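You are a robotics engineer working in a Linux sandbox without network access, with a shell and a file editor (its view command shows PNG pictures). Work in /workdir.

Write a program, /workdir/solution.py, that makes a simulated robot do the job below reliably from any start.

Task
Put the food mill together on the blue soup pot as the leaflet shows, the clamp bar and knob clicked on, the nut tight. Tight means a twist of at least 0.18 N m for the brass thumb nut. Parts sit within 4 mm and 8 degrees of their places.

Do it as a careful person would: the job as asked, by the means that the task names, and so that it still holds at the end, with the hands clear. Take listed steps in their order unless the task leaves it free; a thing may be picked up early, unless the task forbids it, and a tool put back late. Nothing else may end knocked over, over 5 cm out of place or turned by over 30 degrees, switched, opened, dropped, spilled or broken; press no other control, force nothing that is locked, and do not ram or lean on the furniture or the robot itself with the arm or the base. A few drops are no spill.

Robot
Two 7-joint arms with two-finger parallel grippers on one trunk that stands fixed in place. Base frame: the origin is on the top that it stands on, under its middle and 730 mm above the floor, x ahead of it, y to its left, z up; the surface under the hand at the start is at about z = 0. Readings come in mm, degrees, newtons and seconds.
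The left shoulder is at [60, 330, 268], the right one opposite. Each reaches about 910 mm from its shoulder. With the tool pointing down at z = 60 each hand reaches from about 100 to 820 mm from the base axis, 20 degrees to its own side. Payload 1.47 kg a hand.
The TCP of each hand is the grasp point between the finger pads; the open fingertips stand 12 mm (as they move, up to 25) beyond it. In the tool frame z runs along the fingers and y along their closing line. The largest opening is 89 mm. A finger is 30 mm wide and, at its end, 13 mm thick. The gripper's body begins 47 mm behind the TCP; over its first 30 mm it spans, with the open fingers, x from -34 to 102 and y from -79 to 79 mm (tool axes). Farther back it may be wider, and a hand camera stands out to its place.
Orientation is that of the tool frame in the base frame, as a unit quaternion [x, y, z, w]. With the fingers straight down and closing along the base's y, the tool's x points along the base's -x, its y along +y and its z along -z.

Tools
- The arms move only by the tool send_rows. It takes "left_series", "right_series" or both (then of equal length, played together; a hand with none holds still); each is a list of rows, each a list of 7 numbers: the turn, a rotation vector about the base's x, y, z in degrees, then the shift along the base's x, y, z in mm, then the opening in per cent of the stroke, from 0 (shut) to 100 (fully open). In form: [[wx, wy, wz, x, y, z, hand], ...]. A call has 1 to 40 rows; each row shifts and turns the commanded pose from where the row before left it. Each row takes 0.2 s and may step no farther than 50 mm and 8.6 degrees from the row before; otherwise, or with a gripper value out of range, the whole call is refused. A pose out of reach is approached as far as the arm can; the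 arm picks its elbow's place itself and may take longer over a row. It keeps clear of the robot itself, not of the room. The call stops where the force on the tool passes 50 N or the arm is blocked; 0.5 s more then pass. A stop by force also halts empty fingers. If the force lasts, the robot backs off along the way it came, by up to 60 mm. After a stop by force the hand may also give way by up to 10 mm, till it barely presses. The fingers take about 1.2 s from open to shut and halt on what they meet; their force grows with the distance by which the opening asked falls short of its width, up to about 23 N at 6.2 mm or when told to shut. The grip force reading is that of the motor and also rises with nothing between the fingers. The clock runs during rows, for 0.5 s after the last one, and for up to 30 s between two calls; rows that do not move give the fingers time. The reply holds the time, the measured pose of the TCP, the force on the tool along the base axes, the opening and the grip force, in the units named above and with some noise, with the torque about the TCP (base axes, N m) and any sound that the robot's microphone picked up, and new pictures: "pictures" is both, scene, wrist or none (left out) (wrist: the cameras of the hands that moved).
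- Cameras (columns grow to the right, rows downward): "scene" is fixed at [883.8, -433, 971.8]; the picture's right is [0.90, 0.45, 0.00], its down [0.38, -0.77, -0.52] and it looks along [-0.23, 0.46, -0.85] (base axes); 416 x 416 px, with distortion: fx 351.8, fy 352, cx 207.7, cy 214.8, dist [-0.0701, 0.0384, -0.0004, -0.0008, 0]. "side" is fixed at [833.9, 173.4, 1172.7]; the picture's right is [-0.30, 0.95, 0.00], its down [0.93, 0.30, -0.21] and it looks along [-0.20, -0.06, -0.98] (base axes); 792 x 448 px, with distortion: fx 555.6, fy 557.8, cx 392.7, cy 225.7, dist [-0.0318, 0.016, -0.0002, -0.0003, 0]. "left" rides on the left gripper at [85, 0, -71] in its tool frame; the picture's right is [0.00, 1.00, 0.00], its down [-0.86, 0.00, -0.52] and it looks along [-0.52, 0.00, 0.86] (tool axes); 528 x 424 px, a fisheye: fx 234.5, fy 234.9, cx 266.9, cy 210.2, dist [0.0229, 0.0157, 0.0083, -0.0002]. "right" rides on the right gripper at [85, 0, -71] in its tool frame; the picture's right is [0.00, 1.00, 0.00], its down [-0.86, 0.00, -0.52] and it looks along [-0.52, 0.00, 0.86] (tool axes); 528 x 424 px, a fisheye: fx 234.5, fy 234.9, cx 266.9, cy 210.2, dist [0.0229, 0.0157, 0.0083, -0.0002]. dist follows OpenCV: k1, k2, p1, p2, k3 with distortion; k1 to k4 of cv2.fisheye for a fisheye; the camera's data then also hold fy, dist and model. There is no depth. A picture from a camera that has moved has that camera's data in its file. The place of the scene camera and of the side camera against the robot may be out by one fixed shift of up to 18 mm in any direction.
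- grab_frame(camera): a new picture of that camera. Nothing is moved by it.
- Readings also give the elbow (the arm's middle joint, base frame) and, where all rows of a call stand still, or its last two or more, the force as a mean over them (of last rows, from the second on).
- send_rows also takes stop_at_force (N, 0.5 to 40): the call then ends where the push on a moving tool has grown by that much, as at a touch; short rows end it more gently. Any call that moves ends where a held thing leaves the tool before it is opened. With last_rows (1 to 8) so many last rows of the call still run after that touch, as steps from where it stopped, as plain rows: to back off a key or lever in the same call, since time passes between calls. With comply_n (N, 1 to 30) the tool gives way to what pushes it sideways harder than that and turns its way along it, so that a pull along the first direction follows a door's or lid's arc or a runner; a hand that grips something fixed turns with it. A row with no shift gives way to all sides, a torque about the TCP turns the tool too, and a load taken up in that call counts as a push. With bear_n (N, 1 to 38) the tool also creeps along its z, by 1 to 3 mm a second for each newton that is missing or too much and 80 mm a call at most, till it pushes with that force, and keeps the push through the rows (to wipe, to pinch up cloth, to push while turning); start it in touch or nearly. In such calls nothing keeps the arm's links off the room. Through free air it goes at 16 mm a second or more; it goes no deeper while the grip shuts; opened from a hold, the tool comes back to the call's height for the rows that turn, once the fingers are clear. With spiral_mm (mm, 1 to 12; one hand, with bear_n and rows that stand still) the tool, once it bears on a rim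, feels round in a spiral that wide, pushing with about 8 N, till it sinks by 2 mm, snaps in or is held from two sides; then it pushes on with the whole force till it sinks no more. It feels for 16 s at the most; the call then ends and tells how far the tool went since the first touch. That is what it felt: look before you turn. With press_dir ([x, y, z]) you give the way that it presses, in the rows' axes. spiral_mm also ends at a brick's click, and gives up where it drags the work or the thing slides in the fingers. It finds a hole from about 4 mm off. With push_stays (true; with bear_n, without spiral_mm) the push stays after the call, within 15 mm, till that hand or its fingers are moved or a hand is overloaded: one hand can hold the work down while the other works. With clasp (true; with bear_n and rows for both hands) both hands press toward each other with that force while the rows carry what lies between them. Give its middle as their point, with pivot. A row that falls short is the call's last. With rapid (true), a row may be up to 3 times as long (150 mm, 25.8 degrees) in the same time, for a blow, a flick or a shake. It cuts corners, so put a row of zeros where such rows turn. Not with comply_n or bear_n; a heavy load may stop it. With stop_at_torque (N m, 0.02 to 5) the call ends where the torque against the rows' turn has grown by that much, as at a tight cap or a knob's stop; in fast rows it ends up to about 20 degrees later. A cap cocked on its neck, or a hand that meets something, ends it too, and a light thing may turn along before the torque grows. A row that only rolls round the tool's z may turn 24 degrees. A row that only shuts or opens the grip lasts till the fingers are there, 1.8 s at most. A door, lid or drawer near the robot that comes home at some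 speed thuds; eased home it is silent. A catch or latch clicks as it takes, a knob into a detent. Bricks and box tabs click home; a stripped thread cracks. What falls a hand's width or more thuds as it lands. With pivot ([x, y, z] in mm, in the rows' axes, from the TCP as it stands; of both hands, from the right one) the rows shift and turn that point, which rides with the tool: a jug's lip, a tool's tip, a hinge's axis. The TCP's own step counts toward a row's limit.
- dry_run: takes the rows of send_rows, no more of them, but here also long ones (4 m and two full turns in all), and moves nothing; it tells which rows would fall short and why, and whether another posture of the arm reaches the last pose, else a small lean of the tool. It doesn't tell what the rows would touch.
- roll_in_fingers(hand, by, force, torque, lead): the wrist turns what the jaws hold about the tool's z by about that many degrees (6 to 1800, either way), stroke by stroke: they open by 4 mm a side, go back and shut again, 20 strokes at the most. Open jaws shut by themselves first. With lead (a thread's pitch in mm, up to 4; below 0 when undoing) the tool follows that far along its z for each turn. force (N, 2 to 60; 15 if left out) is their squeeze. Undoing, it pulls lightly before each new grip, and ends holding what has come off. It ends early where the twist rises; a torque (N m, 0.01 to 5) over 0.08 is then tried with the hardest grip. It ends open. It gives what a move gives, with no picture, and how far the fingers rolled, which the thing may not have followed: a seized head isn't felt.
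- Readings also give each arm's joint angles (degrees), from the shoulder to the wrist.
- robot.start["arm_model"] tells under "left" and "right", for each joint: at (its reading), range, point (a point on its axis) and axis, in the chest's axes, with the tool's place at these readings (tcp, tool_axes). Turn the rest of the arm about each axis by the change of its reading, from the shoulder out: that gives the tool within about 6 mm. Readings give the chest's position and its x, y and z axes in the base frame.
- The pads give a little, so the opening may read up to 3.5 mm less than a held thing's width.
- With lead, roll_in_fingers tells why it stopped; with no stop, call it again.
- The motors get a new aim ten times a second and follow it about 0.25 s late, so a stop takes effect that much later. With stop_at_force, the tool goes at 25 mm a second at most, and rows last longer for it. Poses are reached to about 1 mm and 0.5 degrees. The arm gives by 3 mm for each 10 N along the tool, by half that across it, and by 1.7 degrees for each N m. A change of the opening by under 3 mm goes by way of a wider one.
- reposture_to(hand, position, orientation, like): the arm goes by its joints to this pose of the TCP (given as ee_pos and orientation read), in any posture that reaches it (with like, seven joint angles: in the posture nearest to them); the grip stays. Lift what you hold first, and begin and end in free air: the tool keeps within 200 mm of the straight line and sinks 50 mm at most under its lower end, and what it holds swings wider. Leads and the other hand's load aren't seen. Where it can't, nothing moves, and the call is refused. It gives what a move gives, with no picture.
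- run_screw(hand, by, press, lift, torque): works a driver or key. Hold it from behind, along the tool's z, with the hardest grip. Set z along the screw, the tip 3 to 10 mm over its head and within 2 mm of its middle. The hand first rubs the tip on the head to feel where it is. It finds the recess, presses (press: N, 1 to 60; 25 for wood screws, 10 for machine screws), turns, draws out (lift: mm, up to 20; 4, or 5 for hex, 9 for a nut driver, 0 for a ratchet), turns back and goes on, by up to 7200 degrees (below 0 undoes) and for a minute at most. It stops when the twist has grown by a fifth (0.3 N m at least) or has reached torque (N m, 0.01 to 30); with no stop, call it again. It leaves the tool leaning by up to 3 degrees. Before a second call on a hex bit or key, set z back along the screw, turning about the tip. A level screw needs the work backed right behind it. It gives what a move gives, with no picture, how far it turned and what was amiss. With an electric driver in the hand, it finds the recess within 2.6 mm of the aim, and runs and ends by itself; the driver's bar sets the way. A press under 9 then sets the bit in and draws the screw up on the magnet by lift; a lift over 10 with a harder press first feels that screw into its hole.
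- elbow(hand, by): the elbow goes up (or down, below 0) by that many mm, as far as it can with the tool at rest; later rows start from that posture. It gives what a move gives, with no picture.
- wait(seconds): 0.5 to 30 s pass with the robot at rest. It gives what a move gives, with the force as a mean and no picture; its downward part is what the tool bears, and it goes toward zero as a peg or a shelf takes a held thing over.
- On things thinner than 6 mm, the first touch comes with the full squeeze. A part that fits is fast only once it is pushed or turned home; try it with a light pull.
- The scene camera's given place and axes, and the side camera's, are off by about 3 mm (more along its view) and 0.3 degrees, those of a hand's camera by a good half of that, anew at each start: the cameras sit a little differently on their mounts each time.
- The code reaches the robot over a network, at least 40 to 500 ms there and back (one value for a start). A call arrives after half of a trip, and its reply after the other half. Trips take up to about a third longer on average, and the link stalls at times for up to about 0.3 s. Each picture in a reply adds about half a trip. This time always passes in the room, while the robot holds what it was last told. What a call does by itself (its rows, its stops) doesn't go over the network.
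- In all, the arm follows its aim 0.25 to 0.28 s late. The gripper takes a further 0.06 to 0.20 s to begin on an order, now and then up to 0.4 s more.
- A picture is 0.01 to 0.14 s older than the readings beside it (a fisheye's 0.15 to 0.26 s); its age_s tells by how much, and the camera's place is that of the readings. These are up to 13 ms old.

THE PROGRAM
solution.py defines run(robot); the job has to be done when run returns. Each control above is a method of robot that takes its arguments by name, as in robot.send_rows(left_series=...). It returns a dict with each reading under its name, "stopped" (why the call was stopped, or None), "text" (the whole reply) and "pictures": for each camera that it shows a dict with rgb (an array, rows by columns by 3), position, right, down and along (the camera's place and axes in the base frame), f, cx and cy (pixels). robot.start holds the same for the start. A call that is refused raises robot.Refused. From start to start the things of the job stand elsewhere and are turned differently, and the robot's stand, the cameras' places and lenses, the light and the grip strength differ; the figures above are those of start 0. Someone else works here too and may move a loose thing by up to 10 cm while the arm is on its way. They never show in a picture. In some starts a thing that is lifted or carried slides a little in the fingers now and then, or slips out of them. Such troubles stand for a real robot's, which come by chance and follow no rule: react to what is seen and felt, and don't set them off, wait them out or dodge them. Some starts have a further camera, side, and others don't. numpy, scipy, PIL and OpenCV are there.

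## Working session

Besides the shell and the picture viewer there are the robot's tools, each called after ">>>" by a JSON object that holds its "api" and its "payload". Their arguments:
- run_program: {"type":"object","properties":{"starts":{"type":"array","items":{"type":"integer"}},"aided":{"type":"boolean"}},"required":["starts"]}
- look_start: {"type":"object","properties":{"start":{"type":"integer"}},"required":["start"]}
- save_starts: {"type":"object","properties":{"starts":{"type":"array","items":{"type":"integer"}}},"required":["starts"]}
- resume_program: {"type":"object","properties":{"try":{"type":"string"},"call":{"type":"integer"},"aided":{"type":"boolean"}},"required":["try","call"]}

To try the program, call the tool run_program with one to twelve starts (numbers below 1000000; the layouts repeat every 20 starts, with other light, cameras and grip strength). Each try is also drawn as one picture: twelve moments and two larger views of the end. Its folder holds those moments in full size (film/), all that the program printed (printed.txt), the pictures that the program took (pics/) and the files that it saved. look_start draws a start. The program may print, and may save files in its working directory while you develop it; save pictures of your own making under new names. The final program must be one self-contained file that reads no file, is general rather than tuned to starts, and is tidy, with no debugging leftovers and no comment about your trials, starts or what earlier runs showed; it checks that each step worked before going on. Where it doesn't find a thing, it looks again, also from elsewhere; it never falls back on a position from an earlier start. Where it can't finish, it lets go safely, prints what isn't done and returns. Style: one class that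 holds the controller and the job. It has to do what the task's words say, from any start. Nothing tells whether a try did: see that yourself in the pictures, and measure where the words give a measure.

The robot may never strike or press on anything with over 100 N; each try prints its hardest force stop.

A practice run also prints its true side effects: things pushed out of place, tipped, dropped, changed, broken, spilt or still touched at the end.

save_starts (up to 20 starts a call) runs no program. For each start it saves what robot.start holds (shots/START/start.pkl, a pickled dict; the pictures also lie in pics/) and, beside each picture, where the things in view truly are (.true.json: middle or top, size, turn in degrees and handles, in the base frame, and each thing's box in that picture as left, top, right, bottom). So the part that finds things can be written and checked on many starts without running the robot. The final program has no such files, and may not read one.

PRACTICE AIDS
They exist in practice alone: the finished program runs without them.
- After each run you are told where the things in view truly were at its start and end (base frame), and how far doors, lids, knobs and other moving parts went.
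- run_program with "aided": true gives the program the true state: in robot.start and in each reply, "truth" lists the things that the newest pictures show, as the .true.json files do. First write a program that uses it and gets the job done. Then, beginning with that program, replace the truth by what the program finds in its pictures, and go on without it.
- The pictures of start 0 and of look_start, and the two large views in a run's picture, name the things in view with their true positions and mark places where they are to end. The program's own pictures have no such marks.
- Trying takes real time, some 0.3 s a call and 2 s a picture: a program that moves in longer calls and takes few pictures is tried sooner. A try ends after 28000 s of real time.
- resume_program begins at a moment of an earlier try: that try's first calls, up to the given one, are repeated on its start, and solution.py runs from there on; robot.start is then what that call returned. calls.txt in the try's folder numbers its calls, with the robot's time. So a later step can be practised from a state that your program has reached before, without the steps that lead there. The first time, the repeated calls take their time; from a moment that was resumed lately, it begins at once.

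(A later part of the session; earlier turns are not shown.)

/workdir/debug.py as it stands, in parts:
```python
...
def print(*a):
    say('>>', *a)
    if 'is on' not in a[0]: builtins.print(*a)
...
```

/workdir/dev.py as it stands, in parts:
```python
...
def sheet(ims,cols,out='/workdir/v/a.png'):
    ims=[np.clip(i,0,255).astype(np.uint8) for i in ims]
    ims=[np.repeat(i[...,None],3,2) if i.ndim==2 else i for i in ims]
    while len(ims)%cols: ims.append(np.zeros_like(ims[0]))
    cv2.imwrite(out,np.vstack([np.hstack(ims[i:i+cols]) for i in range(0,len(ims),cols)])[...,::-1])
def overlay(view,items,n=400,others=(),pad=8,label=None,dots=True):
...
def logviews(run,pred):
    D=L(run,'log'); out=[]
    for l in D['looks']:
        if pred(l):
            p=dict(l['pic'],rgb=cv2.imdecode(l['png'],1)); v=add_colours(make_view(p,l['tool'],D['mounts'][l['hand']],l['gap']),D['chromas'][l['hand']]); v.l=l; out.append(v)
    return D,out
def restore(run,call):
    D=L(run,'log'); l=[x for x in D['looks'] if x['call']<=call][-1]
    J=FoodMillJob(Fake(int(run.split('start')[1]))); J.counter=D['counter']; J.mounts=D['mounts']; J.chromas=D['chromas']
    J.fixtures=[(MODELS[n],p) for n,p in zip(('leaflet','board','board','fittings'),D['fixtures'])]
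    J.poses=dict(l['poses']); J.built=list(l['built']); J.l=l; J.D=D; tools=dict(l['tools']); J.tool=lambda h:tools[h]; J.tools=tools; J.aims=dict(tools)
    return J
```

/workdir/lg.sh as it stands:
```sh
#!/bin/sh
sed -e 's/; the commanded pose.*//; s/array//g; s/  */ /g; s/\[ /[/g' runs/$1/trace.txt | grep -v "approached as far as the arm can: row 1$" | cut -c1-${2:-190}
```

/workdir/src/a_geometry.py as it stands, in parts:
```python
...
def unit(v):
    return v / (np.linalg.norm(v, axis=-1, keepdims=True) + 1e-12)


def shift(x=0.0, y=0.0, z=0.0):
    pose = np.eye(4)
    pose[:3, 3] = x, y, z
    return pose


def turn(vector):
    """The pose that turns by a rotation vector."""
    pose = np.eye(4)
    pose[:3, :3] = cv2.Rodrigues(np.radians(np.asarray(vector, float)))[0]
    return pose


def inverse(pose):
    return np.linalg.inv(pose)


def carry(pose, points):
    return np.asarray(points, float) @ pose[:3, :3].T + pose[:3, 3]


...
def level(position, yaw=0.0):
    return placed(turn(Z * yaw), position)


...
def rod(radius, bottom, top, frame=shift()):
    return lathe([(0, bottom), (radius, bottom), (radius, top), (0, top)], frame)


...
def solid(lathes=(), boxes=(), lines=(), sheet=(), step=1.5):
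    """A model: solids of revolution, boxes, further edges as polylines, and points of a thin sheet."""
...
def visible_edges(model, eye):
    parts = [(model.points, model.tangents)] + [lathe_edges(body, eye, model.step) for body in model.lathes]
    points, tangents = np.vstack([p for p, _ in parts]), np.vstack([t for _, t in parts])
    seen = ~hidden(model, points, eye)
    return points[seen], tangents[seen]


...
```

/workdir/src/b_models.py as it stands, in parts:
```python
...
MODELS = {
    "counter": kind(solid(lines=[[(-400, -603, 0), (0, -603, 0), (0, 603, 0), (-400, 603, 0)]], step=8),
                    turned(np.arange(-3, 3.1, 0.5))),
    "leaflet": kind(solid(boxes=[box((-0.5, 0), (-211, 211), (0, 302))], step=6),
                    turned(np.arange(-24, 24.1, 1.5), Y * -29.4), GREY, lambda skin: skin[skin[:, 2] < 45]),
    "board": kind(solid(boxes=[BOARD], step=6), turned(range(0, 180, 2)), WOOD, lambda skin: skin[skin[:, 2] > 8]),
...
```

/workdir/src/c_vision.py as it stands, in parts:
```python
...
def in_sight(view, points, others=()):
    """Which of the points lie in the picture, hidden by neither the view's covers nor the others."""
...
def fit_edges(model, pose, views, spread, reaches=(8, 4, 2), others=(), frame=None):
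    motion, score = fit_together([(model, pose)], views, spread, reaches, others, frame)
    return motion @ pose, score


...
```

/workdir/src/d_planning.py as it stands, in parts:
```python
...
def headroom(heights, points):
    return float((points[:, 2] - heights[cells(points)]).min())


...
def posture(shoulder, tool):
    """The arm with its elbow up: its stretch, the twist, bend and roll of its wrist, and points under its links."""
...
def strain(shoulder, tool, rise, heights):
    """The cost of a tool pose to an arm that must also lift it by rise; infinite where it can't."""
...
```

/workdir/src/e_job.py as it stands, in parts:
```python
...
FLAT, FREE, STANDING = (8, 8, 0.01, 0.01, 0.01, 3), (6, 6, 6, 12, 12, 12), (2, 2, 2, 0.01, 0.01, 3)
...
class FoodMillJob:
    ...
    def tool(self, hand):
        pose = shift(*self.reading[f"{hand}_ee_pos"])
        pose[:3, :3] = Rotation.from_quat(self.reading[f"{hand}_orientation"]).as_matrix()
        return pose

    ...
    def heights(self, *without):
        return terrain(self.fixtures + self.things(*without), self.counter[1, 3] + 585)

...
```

View /workdir/v/a.png

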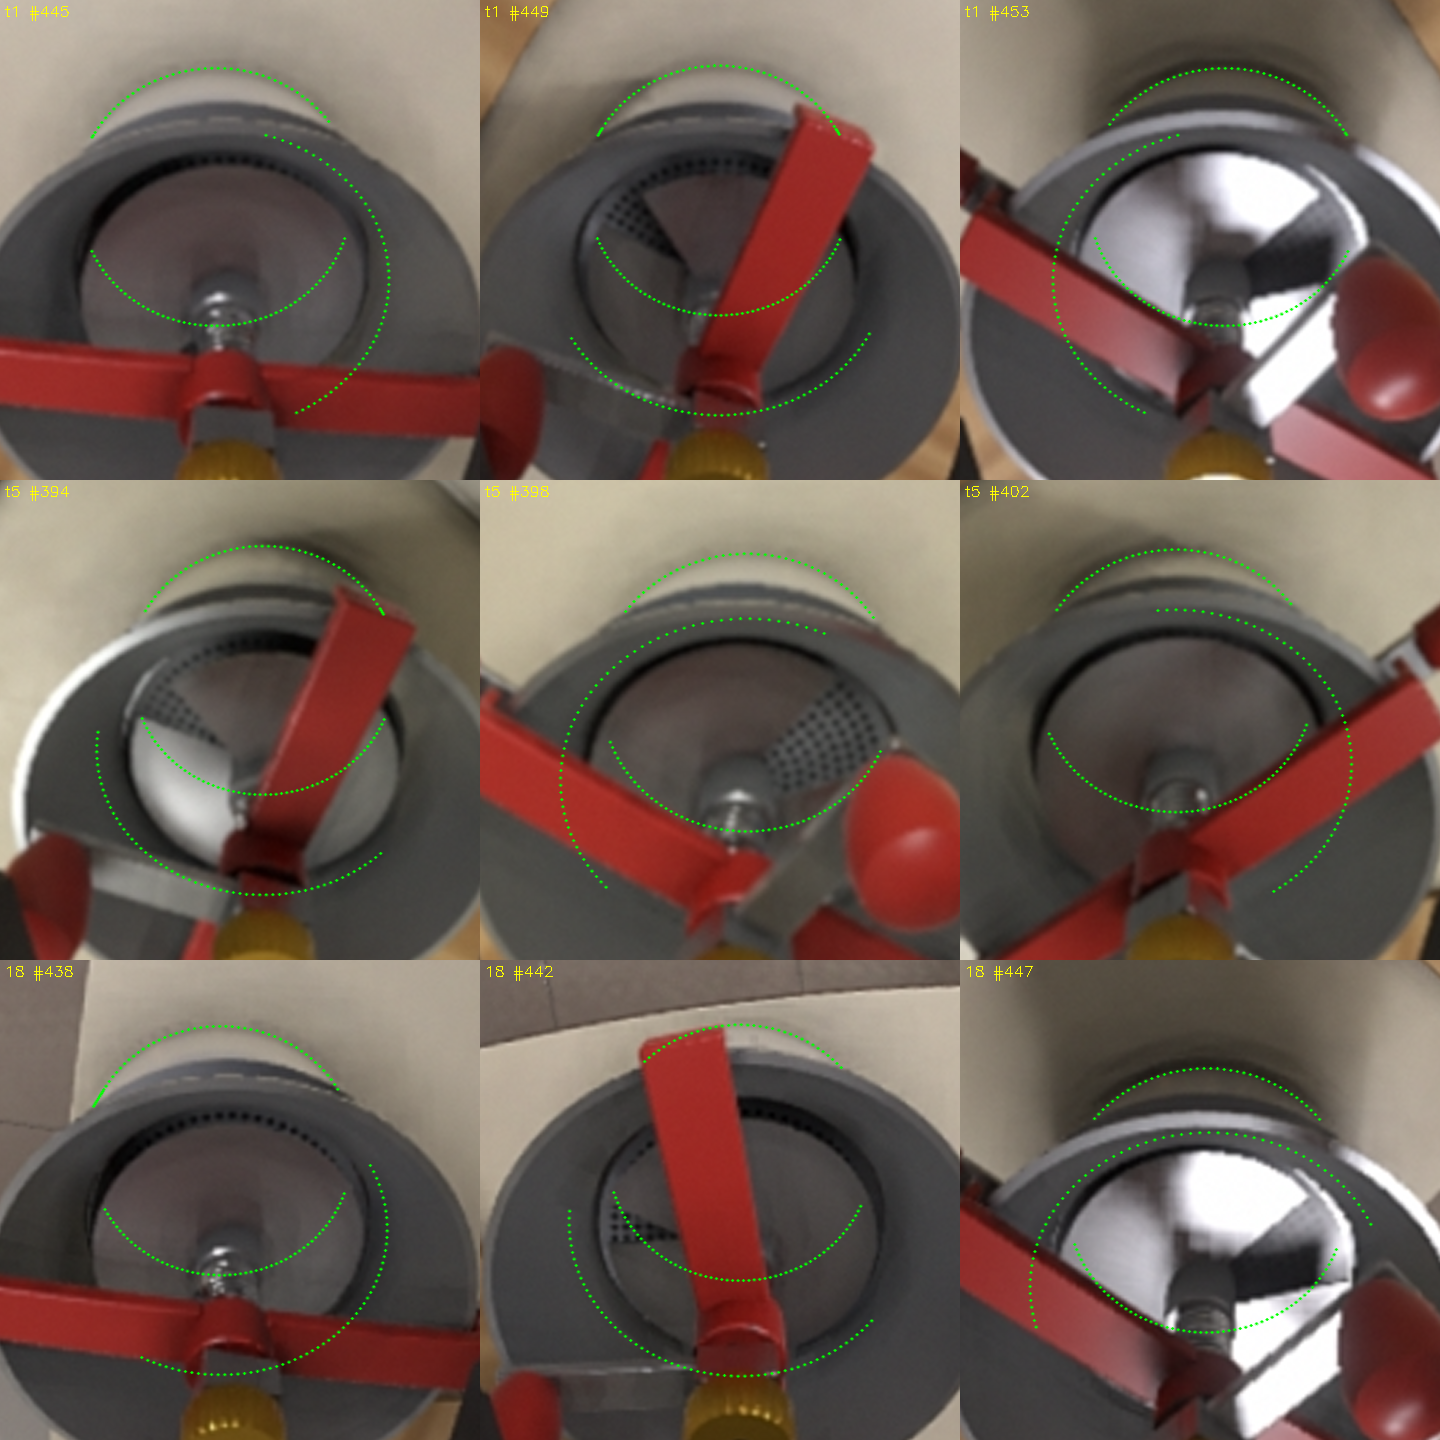

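```bash
cd /workdir && cat > t23.py <<'E'
from dev import *
WALL=solid([rod(70.2,0,88)],step=2)
ims=[]
for run,c in (('018_start1',158),('018_start1',258),('018_start18',122),('018_start18',141)):
    D,V=logviews(run,lambda l:c-12<l['call']<=c and l['gap']>80)
    V=V[-8:]; l=V[-1].l; t=l['truth']; tp=np.array(t['pot']['centre'][:2]); td=np.array(t['disc']['centre'][:2])
    print(run,c,'true pot',tp,'disc',td)
    for sel in ([0,1],[2,3],[4,5],[6,7],range(8)):
        W=[V[i] for i in sel]
        h,hs=fit_edges(MODELS['hopper'],l['poses']['hopper'],W,(4,4,.3,.05,.05,3),(8,4,2,2))
        p,ps=fit_edges(WALL,shift(*h[:2,3],0),W,FLAT,(6,3,2,2),[(MODELS['hopper'],h)])
        print('  ',[np.round(v.eye[:2]-tp).astype(int).tolist() for v in W][:2],'hopper',h[:2,3]-td,f'{hs:.2f}','pot',p[:2,3]-tp,f'{ps:.2f}')
    if c in(258,141):
        for v in V[2:]: ims.append(overlay(v,[(WALL,shift(*tp,0))],n=260,others=[(MODELS['hopper'],h)],pad=14))
sheet(ims,6)
E
OMP_NUM_THREADS=1 python3 t23.py
```

```text
018_start1 158 true pot [527.  -1.] disc [526.  -2.]
   [[-107, 350], [-107, -319]] hopper [1.03 1.  ] 0.00 pot [ 0.03 -0.  ] 0.00
   [[44, 46], [-56, -314]] hopper [0.66 1.43] 0.46 pot [-0.34  0.43] 0.00
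   [[-58, 206], [42, -144]] hopper [0.33 0.28] 0.58 pot [-1.13  0.54] 0.67
   [[43, 368], [-58, 26]] hopper [ 1.47 -0.11] 0.47 pot [ 0.47 -1.11] 0.00
   [[-107, 350], [-107, -319]] hopper [1.15 0.35] 0.45 pot [-1.12  0.54] 0.66
018_start1 258 true pot [527.  -1.] disc [527.  -2.]
   [[-107, 349], [-107, -320]] hopper [0.34 1.36] 0.00 pot [0.34 0.36] 0.00
   [[43, 45], [-59, -313]] hopper [-0.69  0.94] 0.40 pot [-0.69 -0.06] 0.00
   [[-56, 206], [42, -144]] hopper [0.63 0.01] 0.59 pot [-0.31  0.5 ] 0.67
   [[43, 367], [-58, 26]] hopper [ 1.24 -0.53] 0.40 pot [ 1.24 -1.53] 0.00
   [[-107, 349], [-107, -320]] hopper [ 0.32 -0.03] 0.38 pot [-0.31  0.5 ] 0.67
018_start18 122 true pot [660. -37.] disc [660. -37.]
   [[-244, 339], [-240, -333]] hopper [-0.65  1.2 ] 0.00 pot [-0.65  1.2 ] 0.00
   [[-87, 84], [-187, -280]] hopper [0.09 0.82] 0.41 pot [-0.55 -0.6 ] 0.55
   [[-184, 240], [-92, -107]] hopper [-0.78  0.97] 0.46 pot [-0.95  2.11] 0.69
   [[-91, 404], [-188, 61]] hopper [-1.25  0.51] 0.48 pot [ 0.13 -0.62] 0.70
   [[-244, 339], [-240, -333]] hopper [-0.76  0.74] 0.45 pot [0.4 0.6] 0.60
018_start18 141 true pot [660. -37.] disc [660. -37.]
   [[-238, 339], [-238, -333]] hopper [-0.77  0.74] 0.00 pot [-0.77  0.74] 0.00
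   [[-91, 81], [-189, -278]] hopper [-0.49  1.31] 0.43 pot [-0.96  0.09] 0.60
   [[-187, 246], [-90, -109]] hopper [-0.58  1.42] 0.46 pot [-0.47  2.67] 0.68
   [[-90, 397], [-190, 61]] hopper [-1.07  0.76] 0.50 pot [ 0.49 -0.58] 0.68
   [[-238, 339], [-238, -333]] hopper [-0.8   1.09] 0.47 pot [0.15 2.45] 0.54
```

View /workdir/v/a.png

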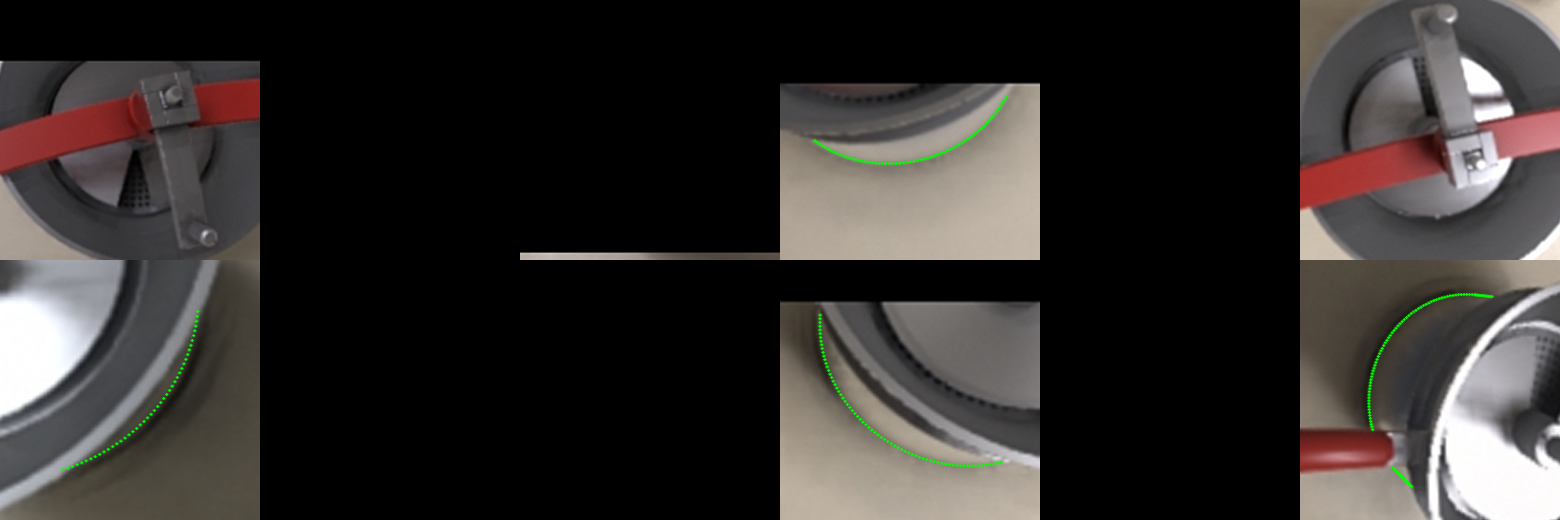

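```bash
cd /workdir && cat > t23.py <<'E'
from dev import *
WALL=solid([rod(70.2,0,88)],step=2)
ims=[]
for run in ('018_start1','018_start18','018_start5','018_start2','017_start0','017_start8','017_start3','017_start4'):
    D,V=logviews(run,lambda l:'disc' in l['built'])
    for v in V:
        l=v.l; t=l['truth']; tp=np.array(t['pot']['centre'][:2]); td=np.array(t['disc']['centre'][:2])
        d=np.linalg.norm(v.eye[:2]-tp); el=np.degrees(np.arctan2(v.eye[2],d-70))
        if el>62 or d>420: continue
        P=shift(*tp,0); pts,_=visible_edges(WALL,carry(inverse(P),v.eye)); pts=carry(P,pts); pts=pts[pts[:,2]<1]
        if in_sight(v,pts).mean()<0.85: continue
        h,hs=fit_edges(MODELS['hopper'],l['poses']['hopper'],[v],(4,4,.3,.05,.05,3),(8,4,2,2))
        p,ps=fit_edges(WALL,shift(*h[:2,3],0),[v],FLAT,(6,3,2,2),[(MODELS['hopper'],h)])
        u=unit(v.eye[:2]-tp); R=np.array([u,[-u[1],u[0]]])
        print(run[-2:],l['call'],f'd {d:.0f} el {el:.0f}','hopper',R@(h[:2,3]-td),f'{hs:.2f}','pot',R@(p[:2,3]-tp),f'{ps:.2f}')
        ims.append(overlay(v,[(WALL,P)],n=300,others=[(MODELS['hopper'],h)],pad=14,label=f'{el:.0f}'))
sheet(ims[::max(1,len(ims)//10)][:10],5)
E
OMP_NUM_THREADS=1 python3 t23.py
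```

```text
t1 198 d 231 el 51 hopper [0.6  1.09] 0.51 pot [-3.02 -0.45] 0.39
t1 208 d 267 el 34 hopper [2.72 1.01] 0.29 pot [1.38 2.45] 0.48
t1 236 d 409 el 27 hopper [2.25 4.8 ] 0.44 pot [-5.39 -0.99] 0.63
18 191 d 166 el 60 hopper [-2.27 -0.08] 0.39 pot [-3.85 -1.02] 0.58
18 193 d 175 el 58 hopper [-2.09 -0.8 ] 0.40 pot [-1.32 -0.31] 0.54
18 235 d 259 el 46 hopper [1.73 1.37] 0.46 pot [1.33 1.39] 0.57
18 237 d 321 el 34 hopper [-0.73 -1.38] 0.09 pot [-5.99  1.42] 0.61
18 404 d 302 el 35 hopper [ 1.47 -2.27] 0.46 pot [ 2.84 -3.13] 0.44
18 406 d 245 el 36 hopper [2.69 0.77] 0.35 pot [ 1.16 -1.16] 0.42
18 413 d 223 el 32 hopper [-3.92 -1.36] 0.22 pot [-1.72  0.05] 0.55
t5 182 d 263 el 39 hopper [0.47 0.2 ] 0.42 pot [3.42 3.79] 0.38
t5 184 d 245 el 35 hopper [ 1.89 -0.31] 0.41 pot [-5.69 -0.14] 0.51
t5 224 d 208 el 47 hopper [4.36 1.4 ] 0.46 pot [-1.81 -1.  ] 0.46
t5 234 d 309 el 38 hopper [ 1.38 -1.03] 0.54 pot [-3.64 -1.32] 0.49
t5 239 d 278 el 42 hopper [ 1.43 -1.65] 0.54 pot [-3.06 -0.79] 0.53
t5 241 d 226 el 49 hopper [ 0.94 -1.63] 0.44 pot [ 3.28 -2.04] 0.42
t5 249 d 219 el 39 hopper [-0.7  0.9] 0.08 pot [1.65 1.11] 0.32
t5 364 d 310 el 33 hopper [0.3  1.06] 0.45 pot [-5.3  -0.34] 0.60
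t2 180 d 251 el 41 hopper [-0.91 -0.07] 0.00 pot [-2.4   0.44] 0.44
t0 242 d 272 el 44 hopper [-0.14  1.24] 0.56 pot [-4.31  0.47] 0.63
t0 244 d 200 el 51 hopper [1.07 0.76] 0.44 pot [-3.29  1.17] 0.61
t0 282 d 419 el 26 hopper [1.2  0.78] 0.48 pot [-6.19  0.82] 0.73
t0 319 d 250 el 45 hopper [3.02 1.85] 0.51 pot [-2.42 -0.58] 0.53
t8 164 d 192 el 57 hopper [-1.18  0.05] 0.47 pot [-2.54 -0.66] 0.55
t8 390 d 231 el 52 hopper [-0.56 -0.85] 0.45 pot [-3.35 -0.8 ] 0.53
t8 396 d 257 el 33 hopper [1.15 0.41] 0.37 pot [3.08 3.88] 0.45
t8 404 d 227 el 31 hopper [ 0.95 -3.75] 0.30 pot [1.48 0.68] 0.42
t3 163 d 261 el 41 hopper [2.36 3.02] 0.48 pot [-3.01  0.57] 0.46
t3 166 d 242 el 38 hopper [-0.15  3.22] 0.13 pot [-4.22  0.9 ] 0.49
t3 234 d 312 el 39 hopper [1.9  2.07] 0.00 pot [3.79 0.23] 0.43
t3 282 d 202 el 56 hopper [-1.5   0.24] 0.52 pot [-1.24 -0.29] 0.50
t4 133 d 231 el 49 hopper [3.55 0.61] 0.56 pot [0.84 0.93] 0.41
t4 256 d 264 el 46 hopper [-0.15 -1.38] 0.00 pot [3.03 2.56] 0.50
t4 308 d 181 el 59 hopper [ 1.32 -1.78] 0.49 pot [2.81 0.04] 0.34
```

View /workdir/v/a.png

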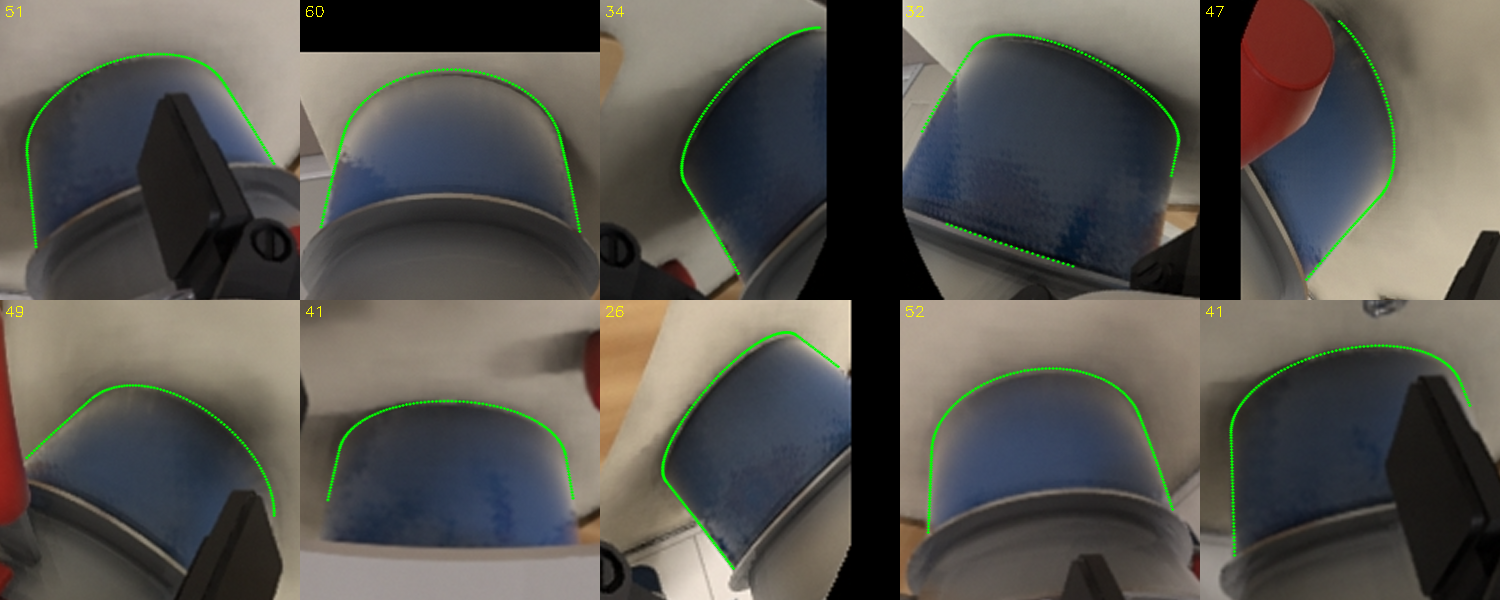

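```bash
cd /workdir && for r in 017_start0 017_start3 017_start4 017_start8 018_start1 018_start2 018_start5 018_start18; do ./lg.sh $r 150 | grep "track" | sed -n '1p;2p;4p;6p;8p;10p;12p' | sed 's/.*\[err \[\([^]]*\)\].*/(\1)/' | tr '\n' ' '; echo; done;  ./lg.sh 018_start1 150 | sed -n '/The paddle is on/,/The knob is on/p' | grep -v "track True\|measure.*True" | cut -d' ' -f2-
```

```text
(0.2 -0. -0.8) (-0.5 -0.8 -0.9) (-0.8 0.2 -1.2) (-0.8 0.1 -1.1) (-0.3 -1.4 -0.7) (-0.7 -1.7 -1.1) (-1. -1.5 -1.2) 
(-0.6 -0.2 -0.8) (-0.1 0.8 -0.6) (0.5 -0.1 -0.5) (-1. -0.6 -0.7) (-1. 0.2 -0.8) (-0. 0.3 -0.8) (-0.2 -0.6 -0.6) 
(-0.9 -0.2 -0.9) (0.2 -0. -1. ) (0.3 -0. -1.1) (0.9 -1. -1. ) (1.1 -0.3 -0.9) (0.9 0.8 -0.8) (0.2 0.9 -1.4) 
(0.4 0.1 -0.8) (-0.5 0.5 -0.9) (1.3 1.1 -1. ) (0.7 0.3 -1.2) (-0.3 0.4 -1.2) (0.7 -0.1 -1.2) (0.3 -0.5 -1. ) 
(-0.5 0.6 -0.7) (0.6 0.5 -0.8) (0.3 0.2 -0.8) (1.1 -0.8 -0.5) (1.1 -0.8 -0.3) (1. -0.3 -0.7) (1.3 0.2 -0.4) 
(-0.2 0.5 -1. ) (1.1 0.3 -1.1) (0.7 0.7 -1.6) (1.5 -0. -1.1) (1.2 0.2 -1.4) (1.5 0.7 -1.2) 
(-0.7 -0.1 -0.8) (-0.2 0.1 -0.4) (0.1 0.1 -0.4) (-0.2 -0.4 -0.3) (-0.9 -0.1 -0.3) (0.9 0.3 -0.4) (-0.4 -0.1 -0.1) 
(-0.5 -0.2 -0.6) (-0.8 -0.2 -0.6) (-2.1 0.3 -0.9) (-1.2 -0.4 -0.4) (-0.8 -0.3 0.1) (-0.3 1.2 -0.4) (-0.4 -0.1 -0.3) 
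#102 >> The paddle is on.
#111 search spring 0.43 [675.3 -98.3 -1. ] y-102.5 t0.0 [err [-0.7 -0.3 -1. ] y-125 t0]
#111 APPROACH spring right final=True cost 6.0 w19.6 gap 35.6 grip [-0. 0. 29.1] pitch 0 goalyaw -90 j [26 44 -9 73 7 63 -70]
#119 grip True moved(tool) [-0. 0.3 -0.5] [0.2 -0. -0.2] [0.43, 0.42, 0.4, 0.37] gap 19.3 [err [0.8 0.3 -0.3] y-126 t0]
#119 pick_up True gap 19.3
#124 grip True moved(tool) [0. 0.3 0.3] [0.1 0. -0.2] [0.4, 0.37, 0.41, 0.39] gap 19.3 [err [0.9 -0.1 -1.1] y-123 t0]
#132 lower True [526.2 -2.4 116.1] y-90.1 t0.1 aim [526.1 -2.7 119.5] y-90.0 t0.3
#138 SITS spring True [0.55, 0.45] [525.4 -2.5 107.7] y-90.0 t2.0 off [-0.5 -0.4 0.5] [err [-0.1 -0.3 -1.3] y-130 t0]
#138 >> The spring is on.
#147 MOVED bar [536.0, 330.0, 25.0] [506.0, 279.0, 25.0] 0
#148 MOVED bar [506.0, 279.0, 25.0] [491.0, 250.0, 25.0] 0
#148 search bar 0.31 [491.5 250. 9.6] y87.8 t0.0 [err [0.5 0. -0.2] y88 t0]
#148 APPROACH bar None
#158 survey (0,)
#158 search bar 0.82 [490.6 250.3 6.6] y87.7 t0.0 [err [-0.4 0.3 -3.2] y88 t0]
#158 search knob 0.55 [680.1 -252.4 5.4] y-4.2 t77.6 [err [1.5 -0.9 -3.5] y86 t85]
#158 search nut 0.59 [674.2 -376.5 4.8] y0.0 t32.2 [err [-0.7 -1.5 -2.6] y-86 t31]
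#158 search crank 0.58 [648.8 237.9 7.1] y-135.2 t0.0 [err [0.3 0.5 -2.1] y-136 t0]
#166 search bar 0.76 [490.9 250.1 7.8] y87.8 t0.0 [err [-0.1 0.1 -2. ] y88 t0]
#166 APPROACH bar left final=True cost 5.6 w26.6 gap 42.6 grip [-0. 0. 33.4] pitch 0 goalyaw -164 j [-5 6 15 134 -2 40 -80]
#173 grip True moved(tool) [-0.1 0.1 0.1] [0.1 -0.3 -0.1] [0.79, 0.66, 0.79, 0.78] gap 26.5 [err [-0.2 0.2 -1.9] y88 t0]
#173 pick_up True gap 26.5
#179 grip True moved(tool) [0.2 0.4 0.1] [-0.8 0.9 0.1] [0.8, 0.8, 0.8, 0.79] gap 26.5 [err [-0.2 0.1 -1.9] y-164 t1]
#189 ! heard: snap
#189 guarded False left [0.3 0.1 3. ] F [0.0, 0.6, -0.3] part [527.1 -1.2 129.9] y-164.1 t0.3
#189 lower True [527.1 -1.2 129.9] y-164.1 t0.3 aim [526.6 -1.3 131. ] y-164.1 t0.0
#195 SITS bar True [0.7, 0.7] [527. -1.2 130. ] y-164.2 t0.5 off [0.5 1.2 -0.6] [err [0.1 -0.3 -1.9] y-164 t0]
#195 >> The bar is on.
#200 search crank 0.62 [648.2 236.9 7. ] y-136.2 t0.0 [err [-0.7 -0.1 -2.2] y-136 t0]
#200 APPROACH crank left final=True cost 11.9 w7.6 gap 23.6 grip [62. 0. 28.9] pitch 0 goalyaw 107 j [-2 28 18 105 -11 49 36]
#204 guarded False left [0. -0.2 3.5] F [-0.9, 0.1, 1.5] None
#208 grip True moved(tool) [0.2 -0.2 -0.7] [0.6 0. 0. ] [0.62, 0.62, 0.61, 0.6] gap 8.1 [err [-0.8 0.1 -1.7] y-136 t0]
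#208 pick_up True gap 8.1
#215 grip True moved(tool) [-0.3 -0.3 0.7] [-0.7 -0.7 -0.6] [0.65, 0.65, 0.64, 0.65] gap 8.1 [err [0.9 0.4 -1.5] y107 t1]
#221 guarded False left [0.1 -0.3 13.9] F [-0.7, 0.3, -0.1] part [526.8 -2.1 174.3] y106.8 t0.1
#223 lower True [526.9 -1.2 161.6] y106.8 t0.3 aim [526.7 -1.8 164.3] y106.9 t0.1
#229 SITS crank True [0.61, 0.61] [526.6 -1.9 164. ] y106.8 t3.2 off [-0.2 0.1 -0.3] [err [-0.2 -0.1 -0.8] y107 t4]
#229 >> The crank is on.
#238 search nut 0.56 [673.9 -375.7 5.8] y0.8 t32.5 [err [-0.9 -0.3 -1.7] y-86 t31]
#238 APPROACH nut right final=True cost 13.2 w26.6 gap 42.6 grip [-7.4 0. 28.1] pitch 20 goalyaw -0 j [1 54 -9 58 6 81 -7]
#245 grip True moved(tool) [0.7 -0.2 -0.4] [0.9 1.3 1.9] [0.73, 0.25, 0.72, 0.68] gap 27.8 [err [-0.6 -0.3 -0.6] y-86 t31]
#245 pick_up True gap 27.8
#246 ! stopped in row 8 (right hand): the held thing left the tool
#246 >> The nut slipped out of the fingers.
#258 survey (0,)
#258 search knob 0.55 [680.1 -252.1 5.2] y-4.9 t77.3 [err [1.5 -0.8 -3.6] y86 t85]
#258 search nut 0.39 [655.6 -333.5 6.2] y0.0 t0.0 [err [-0.3 -1.5 -3. ] y-109 t0]
#273 search nut 0.38 [655.6 -333.5 6.4] y0.1 t0.0 [err [-0.4 -1.5 -2.8] y-109 t0]
#273 search nut 0.38 76 [655.6 -333.5 6.4] y0.1 t0.0 [err [-0.4 -1.5 -2.8] y-109 t0]
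#273 search nut 0.38 92 [655.6 -333.5 6.4] y0.1 t0.0 [err [-0.4 -1.5 -2.8] y-109 t0]
#273 search nut 0.38 144 [655.6 -333.5 6.4] y0.1 t0.0 [err [-0.4 -1.5 -2.8] y-109 t0]
#279 search nut 0.64 [655.6 -333.4 7.5] y135.5 t0.0 [err [-0.4 -1.4 -1.7] y-109 t0]
#279 APPROACH nut right final=True cost 8.6 w26.6 gap 42.6 grip [0. -0. 27.9] pitch 0 goalyaw 120 j [-3 32 3 96 -2 52 -104]
#286 grip True moved(tool) [0. 0.4 0.1] [-0.2 -0.8 -0.1] [0.75, 0.75, 0.72, 0.74] gap 26.8 [err [0.8 -1. -2.6] y-109 t0]
#286 pick_up True gap 26.8
#292 grip True moved(tool) [0.1 0.1 -0.2] [-0. 0. 0.] [0.74, 0.73, 0.71, 0.72] gap 26.8 [err [0.4 -1.3 -2.5] y-114 t1]
#296 lower True [526.6 -3.3 183.7] y119.9 t1.2 aim [526.7 -3.8 185.8] y120.0 t0.9
#302 SITS nut True [0.75, 0.74] [526.5 -1.8 185. ] y120.0 t2.1 off [0.3 2.3 -0.8] [err [0.3 -0.6 -0.2] y-114 t0]
#302 >> The nut is on.
#314 HOLD left 6.0 gap 8.1 [-18. 8. 28. 138. 102. 59. 34.]
#330 turn_nut 720 None holder F [0.4, 0.2, 0.1]
#345 turn_nut 720 None holder F [0.4, 0.0, -0.5]
#360 turn_nut 720 None holder F [0.1, 0.4, 5.7]
#375 turn_nut 720 11.0 holder F [0.5, 0.9, 5.1]
#389 turn_nut 720 11.0 holder F [2.2, 0.4, 4.8]
#398 >> The nut is tight.
#410 search knob 0.77 [677.6 -251.1 9.2] y-4.4 t84.7 [err [-0.6 0.5 -2.1] y86 t85]
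#410 APPROACH knob right final=True cost 15.9 w25.6 gap 41.6 grip [-23. 0. 20.] pitch 90 goalyaw -45 j [6 61 1 46 2 84 11]
#418 grip True moved(tool) [0.5 0.1 0.3] [-0.3 -0.3 0.3] [0.73, 0.71, 0.72, 0.71] gap 26.8 [err [-0.6 -0.4 -1.5] y86 t85]
#418 pick_up True gap 26.8
#424 grip True moved(tool) [-0.5 0.1 -0.2] [-0. 1.7 -0.4] [0.73, 0.7, 0.73, 0.54] gap 26.3 [err [1.7 -1.9 -1.2] y37 t2]
#428 guarded False left [0.2 1.1 28. ] F [0.4, 0.6, 0.0] part [513. 58.5 193.1] y-44.8 t0.2
#430 guarded False left [0. -0.5 28.2] F [0.5, 1.1, 0.2] part [512.7 56.4 193.4] y-45.4 t0.3
#431 grip True moved(tool) [0.4 0.7 -0.6] [-0.6 0.3 -1.5] [0.74, 0.71, 0.71, 0.7] gap 26.3 [err [2. -2.2 -1.2] y33 t2]
#433 guarded False left [0.5 0.9 28.1] F [0.3, 0.0, 0.9] part [512.7 58.6 193.2] y-44.7 t0.1
#435 ! heard: snap
#435 guarded False left [0.4 -0.6 2.9] F [0.6, 1.0, -1.5] part [514.2 56.6 167.9] y-45.0 t0.2
#435 lower True [514.2 56.6 167.9] y-45.0 t0.2 aim [512.8 57.4 169.1] y-45.0 t0.0
#440 MOVED leaflet [213.0, 32.0, 133.0] [175.0, 23.0, 133.0] 0
#440 ! the right wrist leant on something, up to 21 N
#441 ! the right wrist leant on something, up to 17 N
#441 SITS knob True [0.73, 0.73] [511.4 57.7 169.8] y-45.0 t0.5 off [-0.5 0.1 0.5] [err [1.4 -0.5 -0.2] y32 t0]
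#441 >> The knob is on.
```

```bash
cd /workdir && ./lg.sh 018_start18 150 | sed -n '/The paddle is on/,/The knob is on/p' | grep -v "track True\|measure.*True" | cut -d' ' -f2-; for s in 2 5; do echo == $s; ./lg.sh 018_start$s 150 | grep "guarded\|turn_nut\|SITS.*False\|grip False" | cut -d' ' -f2-; done
```

```text
#101 >> The paddle is on.
#111 MOVED spring [682.0, -393.0, 10.0] [680.0, -425.0, 10.0] 91
#112 MOVED spring [680.0, -425.0, 10.0] [676.0, -483.0, 10.0] 90
#112 search spring 0.25 [660.1 -487.8 8.9] y17.3 t90.0 [err [-1.6 -0.3 -1.1] y-75 t90]
#112 APPROACH spring None
#122 survey (0,)
#122 search bar 0.78 [576.5 261. 6.3] y96.0 t0.0 [err [0.5 -0. -3.5] y96 t0]
#122 search knob 0.51 [504. -75.8 -0. ] y0.0 t0.0 [err [-1. -0.8 -0.1] y-86 t0]
#122 search nut 0.66 [605.4 -473.4 7.2] y134.5 t0.0 [err [0.3 -0.4 -2. ] y-53 t0]
#122 search crank 0.58 [721.8 244.7 -0.9] y162.3 t9.6 [err [-0.2 0.3 -2.3] y163 t8]
#122 search spring 0.56 [689.4 -479. 8.9] y-165.3 t90.0 [err [-1.1 0.2 -1.1] y-75 t90]
#131 search spring 0.00 False 
#131 APPROACH spring None
#141 survey (0,)
#141 search bar 0.78 [576.3 261.4 6.2] y96.0 t0.0 [err [0.3 0.4 -3.7] y96 t0]
#141 search knob 0.49 [504.2 -75.4 -0.1] y0.0 t0.0 [err [-0.8 -0.4 -0.2] y-86 t0]
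#141 search nut 0.66 [605.6 -473.1 6.3] y134.6 t0.0 [err [0.6 -0.1 -2.9] y-53 t0]
#141 search crank 0.58 [721.4 245. -0.2] y162.8 t9.9 [err [-0.6 0.5 -1.4] y163 t8]
#141 search spring 0.55 [688.9 -478.1 8.9] y-162.9 t90.0 [err [-1.5 0.5 -1.1] y-75 t90]
#157 search spring 0.55 [689.3 -477.9 8.9] y-162.5 t90.0 [err [-1. 0.6 -1.1] y-75 t90]
#157 search spring 0.55 76 [689.3 -477.9 8.9] y-162.5 t90.0 [err [-1. 0.6 -1.1] y-75 t90]
#157 search spring 0.55 92 [689.3 -477.9 8.9] y-162.4 t90.0 [err [-1. 0.6 -1.1] y-75 t90]
#157 search spring 0.55 144 [689.3 -477.9 8.9] y-162.4 t90.0 [err [-1. 0.6 -1.1] y-75 t90]
#164 search spring 0.47 [690.7 -479.1 8.9] y-161.9 t90.0 [err [0.4 -0.7 -1.1] y-75 t90]
#164 APPROACH spring right final=True cost 18.8 w19.6 gap 35.6 grip [-20.9 0. 28.9] pitch 45 goalyaw 90 j [-42 28 25 118 91 16 -126]
#171 grip True moved(tool) [0.1 0.3 -0.1] [-0.6 0. 0.6] [0.47, 0.46, 0.4, 0.28] gap 20.3 [err [1.1 0.2 -0.7] y-71 t90]
#171 pick_up True gap 20.3
#177 grip True moved(tool) [0.4 0.5 0.4] [-1.3 -0. -1.2] [0.4, 0.28, 0.55, 0.32] gap 20.3 [err [-0.9 1.4 -0.7] y179 t179]
#183 guarded False left [1. 0.2 13.8] F [0.2, 0.2, 1.0] part [662.2 -36.6 164. ] y90.2 t0.5
#187 lower True [661. -38.1 115.8] y90.0 t0.6 aim [661.4 -36.6 120.1] y90.0 t0.4
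#193 SITS spring True [0.43, 0.28] [661.4 -36. 107.5] y90.0 t1.0 off [-0.1 0.6 -0.4] [err [0.4 0.8 -1.5] y-172 t180]
#193 >> The spring is on.
#203 search bar 0.76 [576.4 260.7 7.6] y96.1 t0.0 [err [0.4 -0.3 -2.3] y96 t0]
#203 APPROACH bar left final=True cost 8.6 w26.6 gap 42.6 grip [2.3 0. 33.2] pitch 10 goalyaw -175 j [2 19 2 118 14 43 -91]
#210 grip True moved(tool) [0.1 -0. -0.3] [-0.2 -0.1 0. ] [0.81, 0.64, 0.8, 0.8] gap 26.4 [err [-0.4 -0.3 -2. ] y96 t0]
#210 pick_up True gap 26.4
#216 grip True moved(tool) [0.1 0.2 -0.1] [-0.1 0. 0.1] [0.85, 0.85, 0.84, 0.84] gap 26.4 [err [0.1 -0.3 -1.2] y-175 t1]
#226 ! heard: snap
#226 guarded False left [0.1 -0.2 2.8] F [-0.4, 0.2, -0.5] part [659.8 -36.3 129.8] y-175.7 t0.4
#226 lower True [659.8 -36.3 129.8] y-175.7 t0.4 aim [659.6 -35.9 130.9] y-175.6 t0.0
#232 SITS bar True [0.7, 0.7] [659.9 -36.3 130.6] y-175.7 t1.0 off [-1.5 0.9 -0.6] [err [-0.1 -0.1 -1.3] y-176 t0]
#232 >> The bar is on.
#237 search crank 0.60 [721.8 244.5 0.5] y162.5 t8.8 [err [-0.6 -0. -1.2] y163 t8]
#237 APPROACH crank left final=True cost 12.5 w22 gap 38 grip [3.4 0. 26.3] pitch 10 goalyaw 95 j [17 36 -12 89 4 56 18]
#246 grip True moved(tool) [-0.2 -0. 0. ] [0.3 -0.7 0.3] [0.53, 0.33, 0.46, 0.5] gap 21.7 [err [0.2 0.5 -1.8] y162 t8]
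#246 pick_up True gap 21.7
#252 grip True moved(tool) [-0.1 0.2 -0.1] [-0.4 0.1 -0. ] [0.5, 0.4, 0.51, 0.46] gap 21.7 [err [-0.2 0.4 -1.3] y95 t1]
#258 guarded False left [0.2 0.6 3.3] F [0.5, 0.9, 0.2] part [660.4 -36.7 163.4] y94.9 t0.4
#258 lower True [660.4 -36.7 163.4] y94.9 t0.4 aim [660.2 -37.3 164.2] y95.0 t0.4
#264 SITS crank True [0.63, 0.63] [660.7 -37. 164.2] y95.4 t3.7 off [0.6 0.3 0. ] [err [-0.4 0.1 -0.9] y95 t4]
#264 >> The crank is on.
#273 search nut 0.78 [604.9 -473.3 7.7] y-0.0 t0.0 [err [-0. -0.3 -1.5] y-53 t0]
#273 APPROACH nut right final=True cost 10.2 w26.6 gap 42.6 grip [0. -0. 27.9] pitch 0 goalyaw 150 j [-6 27 -9 104 6 48 -102]
#280 grip True moved(tool) [0. 0.7 3.3] [-0.3 -0.1 0.7] [0.77, 0.78, 0.73, 0.74] gap 26.0 [err [-0.1 -1.2 -1.1] y-53 t0]
#280 pick_up True gap 26.0
#286 grip True moved(tool) [-0.1 0.1 0.1] [-0. -0.3 0.2] [0.82, 0.81, 0.79, 0.79] gap 26.0 [err [-0.1 -0.3 -1. ] y-53 t0]
#290 guarded False left [-0.5 0.1 2.4] F [0.3, 1.9, 0.5] part [659.5 -38.2 184.3] y149.7 t0.9
#290 lower True [659.5 -38.2 184.3] y149.7 t0.9 aim [659.9 -38.4 185.9] y150.0 t0.8
#296 SITS nut True [0.74, 0.74] [659.5 -36.6 185.5] y150.0 t1.7 off [-0.6 1.8 -0.6] [err [-0.7 -0.4 0.3] y-53 t0]
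#296 >> The nut is on.
#308 HOLD left 7.8 gap 7.8 [1. 36. 9. 96. 83. 66. 50.]
#324 turn_nut 720 None holder F [0.6, -0.2, 0.4]
#339 turn_nut 720 None holder F [-0.5, -0.4, -0.5]
#354 turn_nut 720 None holder F [-0.4, -0.6, 4.3]
#369 turn_nut 720 89.0 holder F [0.9, 0.5, 4.6]
#383 turn_nut 720 1.0 holder F [1.8, -0.3, 4.9]
#393 >> The nut is tight.
#406 search knob 0.76 [505. -73.8 -1.1] y0.0 t0.0 [err [0. 1.2 -1.2] y-86 t0]
#406 APPROACH knob left final=True cost 9.8 w25.6 gap 41.6 grip [3. 11.1 37.1] pitch 20 goalyaw 135 j [42 47 12 71 -25 77 -42]
#413 grip True moved(tool) [0.3 -0.2 -0.5] [0.4 0.8 0.3] [0.61, 0.13, 0.59, 0.57] gap 26.6 [err [-0.2 1.4 -1.1] y-86 t0]
#413 pick_up True gap 26.6
#418 grip True moved(tool) [0. -0.1 0.1] [0.1 0.1 0.2] [0.75, 0.44, 0.72, 0.72] gap 26.6 [err [1.6 0.1 -0.3] y-140 t1]
#422 guarded True left [1.7 1.8 3.5] F [0.4, 0.3, 2.7] part [660.2 27.4 169.1] y134.9 t0.1
#422 lower True [660.2 27.4 169.1] y134.9 t0.1 aim [658.5 25.7 169.6] y135.0 t0.1
#423 ! heard: snap
#423 guarded False left [-0.5 0.1 9.1] F [0.8, 0.1, 0.9] part [660.2 27.4 168.3] y135.0 t0.7
#429 SITS knob True [0.84, 0.84] [658.6 26.5 169.6] y135.0 t0.5 off [-0. 0.9 0.1] [err [0.7 0.4 -0.5] y-140 t0]
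#429 >> The knob is on.
== 2
#61 guarded False left [1. 0.3 3.5] F [0.1, 0.4, 0.3] part [501. -74.3 72.4] y-119.9 t0.4
#95 guarded False left [0.2 0.3 4.5] F [-0.3, 0.6, -1.8] part [501.2 -72.7 75.7] y119.4 t0.5
#168 guarded False left [0.4 -0.2 5.7] F [0.0, 0.9, 1.3] part [500.4 -75.3 131.9] y28.8 t0.4
#169 guarded False left [-0.3 0. 7.7] F [-1.3, 0.4, -1.0] part [500.4 -75.3 129.6] y28.9 t0.7
== 5
#37 guarded False left [0.1 0.7 2.9] F [0.2, 0.4, -1.9] part [440.4 11. 69.4] y14.7 t0.2
#68 guarded False left [0.1 -0.4 3.9] F [-0.1, -1.2, -0.1] part [442. 10.3 72.3] y75.0 t0.3
#97 guarded False left [0. 0.1 3.5] F [0.4, -0.4, -1.5] part [443.4 11. 75.7] y-74.9 t0.1
#172 guarded False left [0.5 -0.4 3.7] F [-0.6, 0.5, 0.6] part [441.9 10. 130. ] y-165.0 t0.5
#206 guarded False left [-0.1 0.3 3.7] F [-0.4, 0.3, 0.4] part [443.2 10.9 163.7] y-74.0 t0.7
#258 guarded False left [0.1 -0.1 3.5] F [-0.3, 0.8, -0.4] part [442.7 10.2 184.6] y-180.0 t0.3
#286 turn_nut 720 None holder F [0.2, -0.3, -0.1]
#301 turn_nut 720 None holder F [0.9, 0.9, -0.3]
#316 turn_nut 720 None holder F [-1.1, -0.2, 4.8]
#330 turn_nut 720 39.0 holder F [-1.1, 0.2, 4.8]
#345 turn_nut 720 22.0 holder F [-1.4, 0.9, 4.9]
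#382 guarded False left [0.2 -0.7 4.2] F [-0.4, -0.5, 0.1] part [458.1 -50.2 169.1] y-74.9 t0.2
```

```bash
cd /workdir && cat > t21.py <<'E'
from dev import *
J=restore('018_start1',441); sh=J.shoulders['right']; H=J.heights(); lf=J.fixtures[0]
print(carry(lf[1],[(0,211,302),(0,-211,302),(0,211,0),(0,-211,0)]))
for l in J.D['looks']:
    if 418<l['call']<=445:
        q=l['tool']; a=posture(sh,q); fl=q[:3,3]-246.8*q[:3,2]
        print(l['call'],q[:3,3],q[:3,2],'flange',fl,'wrist',a.links[-21-4]+(0,0,60) ,round(a.stretch),a.elbow,round(a.roll),round(a.twist),round(a.bend),f'room {headroom(H,a.links):.0f}',strain(sh,q,0,H),l['truth']['leaflet']['centre'])
D,V=logviews('018_start18',lambda l:122<l['call']<=131 or 157<l['call']<=164)
ims=[]
for v in V:
    t=v.l['truth']['spring']; pose=level(t['centre'],t['yaw']+90)@turn(Y*90)@shift(z=-15)
    print(v.l['call'],v.tool[:3,3],v.tool[:3,2]); ims.append(v.rgb); 
sheet(ims,2)
E
OMP_NUM_THREADS=1 python3 t21.py
```

```text
[[ 134.63  234.73  265.65]
 [ 163.57 -186.28  265.65]
 [ 282.54  244.89    2.55]
 [ 311.48 -176.11    2.55]]
422 [467.6  50.1 234.1] [ 0.71 -0.7   0.  ] flange [291.9  223.42 233.12] wrist [252.56 183.84 284.71] 549 [ 143.4  -107.62  447.43] -132 74 108 room 64 4.3560613691350545 [213.0, 32.0, 133.0]
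424 [493.8  75.7 233.5] [ 0.71 -0.7   0.  ] flange [318.42 249.35 232.97] wrist [276.31 206.95 279.93] 579 [155.88 -92.14 419.14] -128 76 108 room 70 4.200381297364874 [213.0, 32.0, 133.0]
431 [496.8  72.2 213.6] [ 0.71 -0.71 -0.02] flange [322.8  247.13 219.42] wrist [282.12 205.06 267.91] 579 [159.63 -90.15 413.47] -130 75 107 room 67 4.196825198197016 [213.0, 32.0, 133.0]
439 [461.7 106.  190.6] [ 0.72 -0.7  -0.03] flange [285.01 278.1  199.2 ] wrist [245.39 235.   247.65] 595 [145.03 -71.04 387.7 ] -132 72 110 room 19 4.48549655769138 [213.0, 32.0, 133.0]
441 [423.8  61.9 194.3] [ 0.71 -0.7  -0.04] flange [248.27 235.14 203.67] wrist [213.44 196.84 259.31] 549 [128.69 -94.36 436.4 ] -140 68 109 room 3 inf [175.0, 23.0, 133.0]
445 [540.9 -43.9 235.3] [-0.  0. -1.] flange [541.71 -44.47 482.1 ] wrist [476.29 -83.15 482.22] 529 [ 177.34 -260.46  532.56] -100 0 69 room 201 0.009163973994812257 [141.0, 19.0, 133.0]
129 [ 617.  -570.6   93.3] [ 0.69  0.18 -0.71]
131 [ 623.1 -495.6   69.6] [ 0.69  0.18 -0.71]
162 [ 619.6 -574.5   94.2] [ 0.67  0.21 -0.71]
164 [ 626.5 -495.8   68.3] [ 0.67  0.21 -0.71]
```

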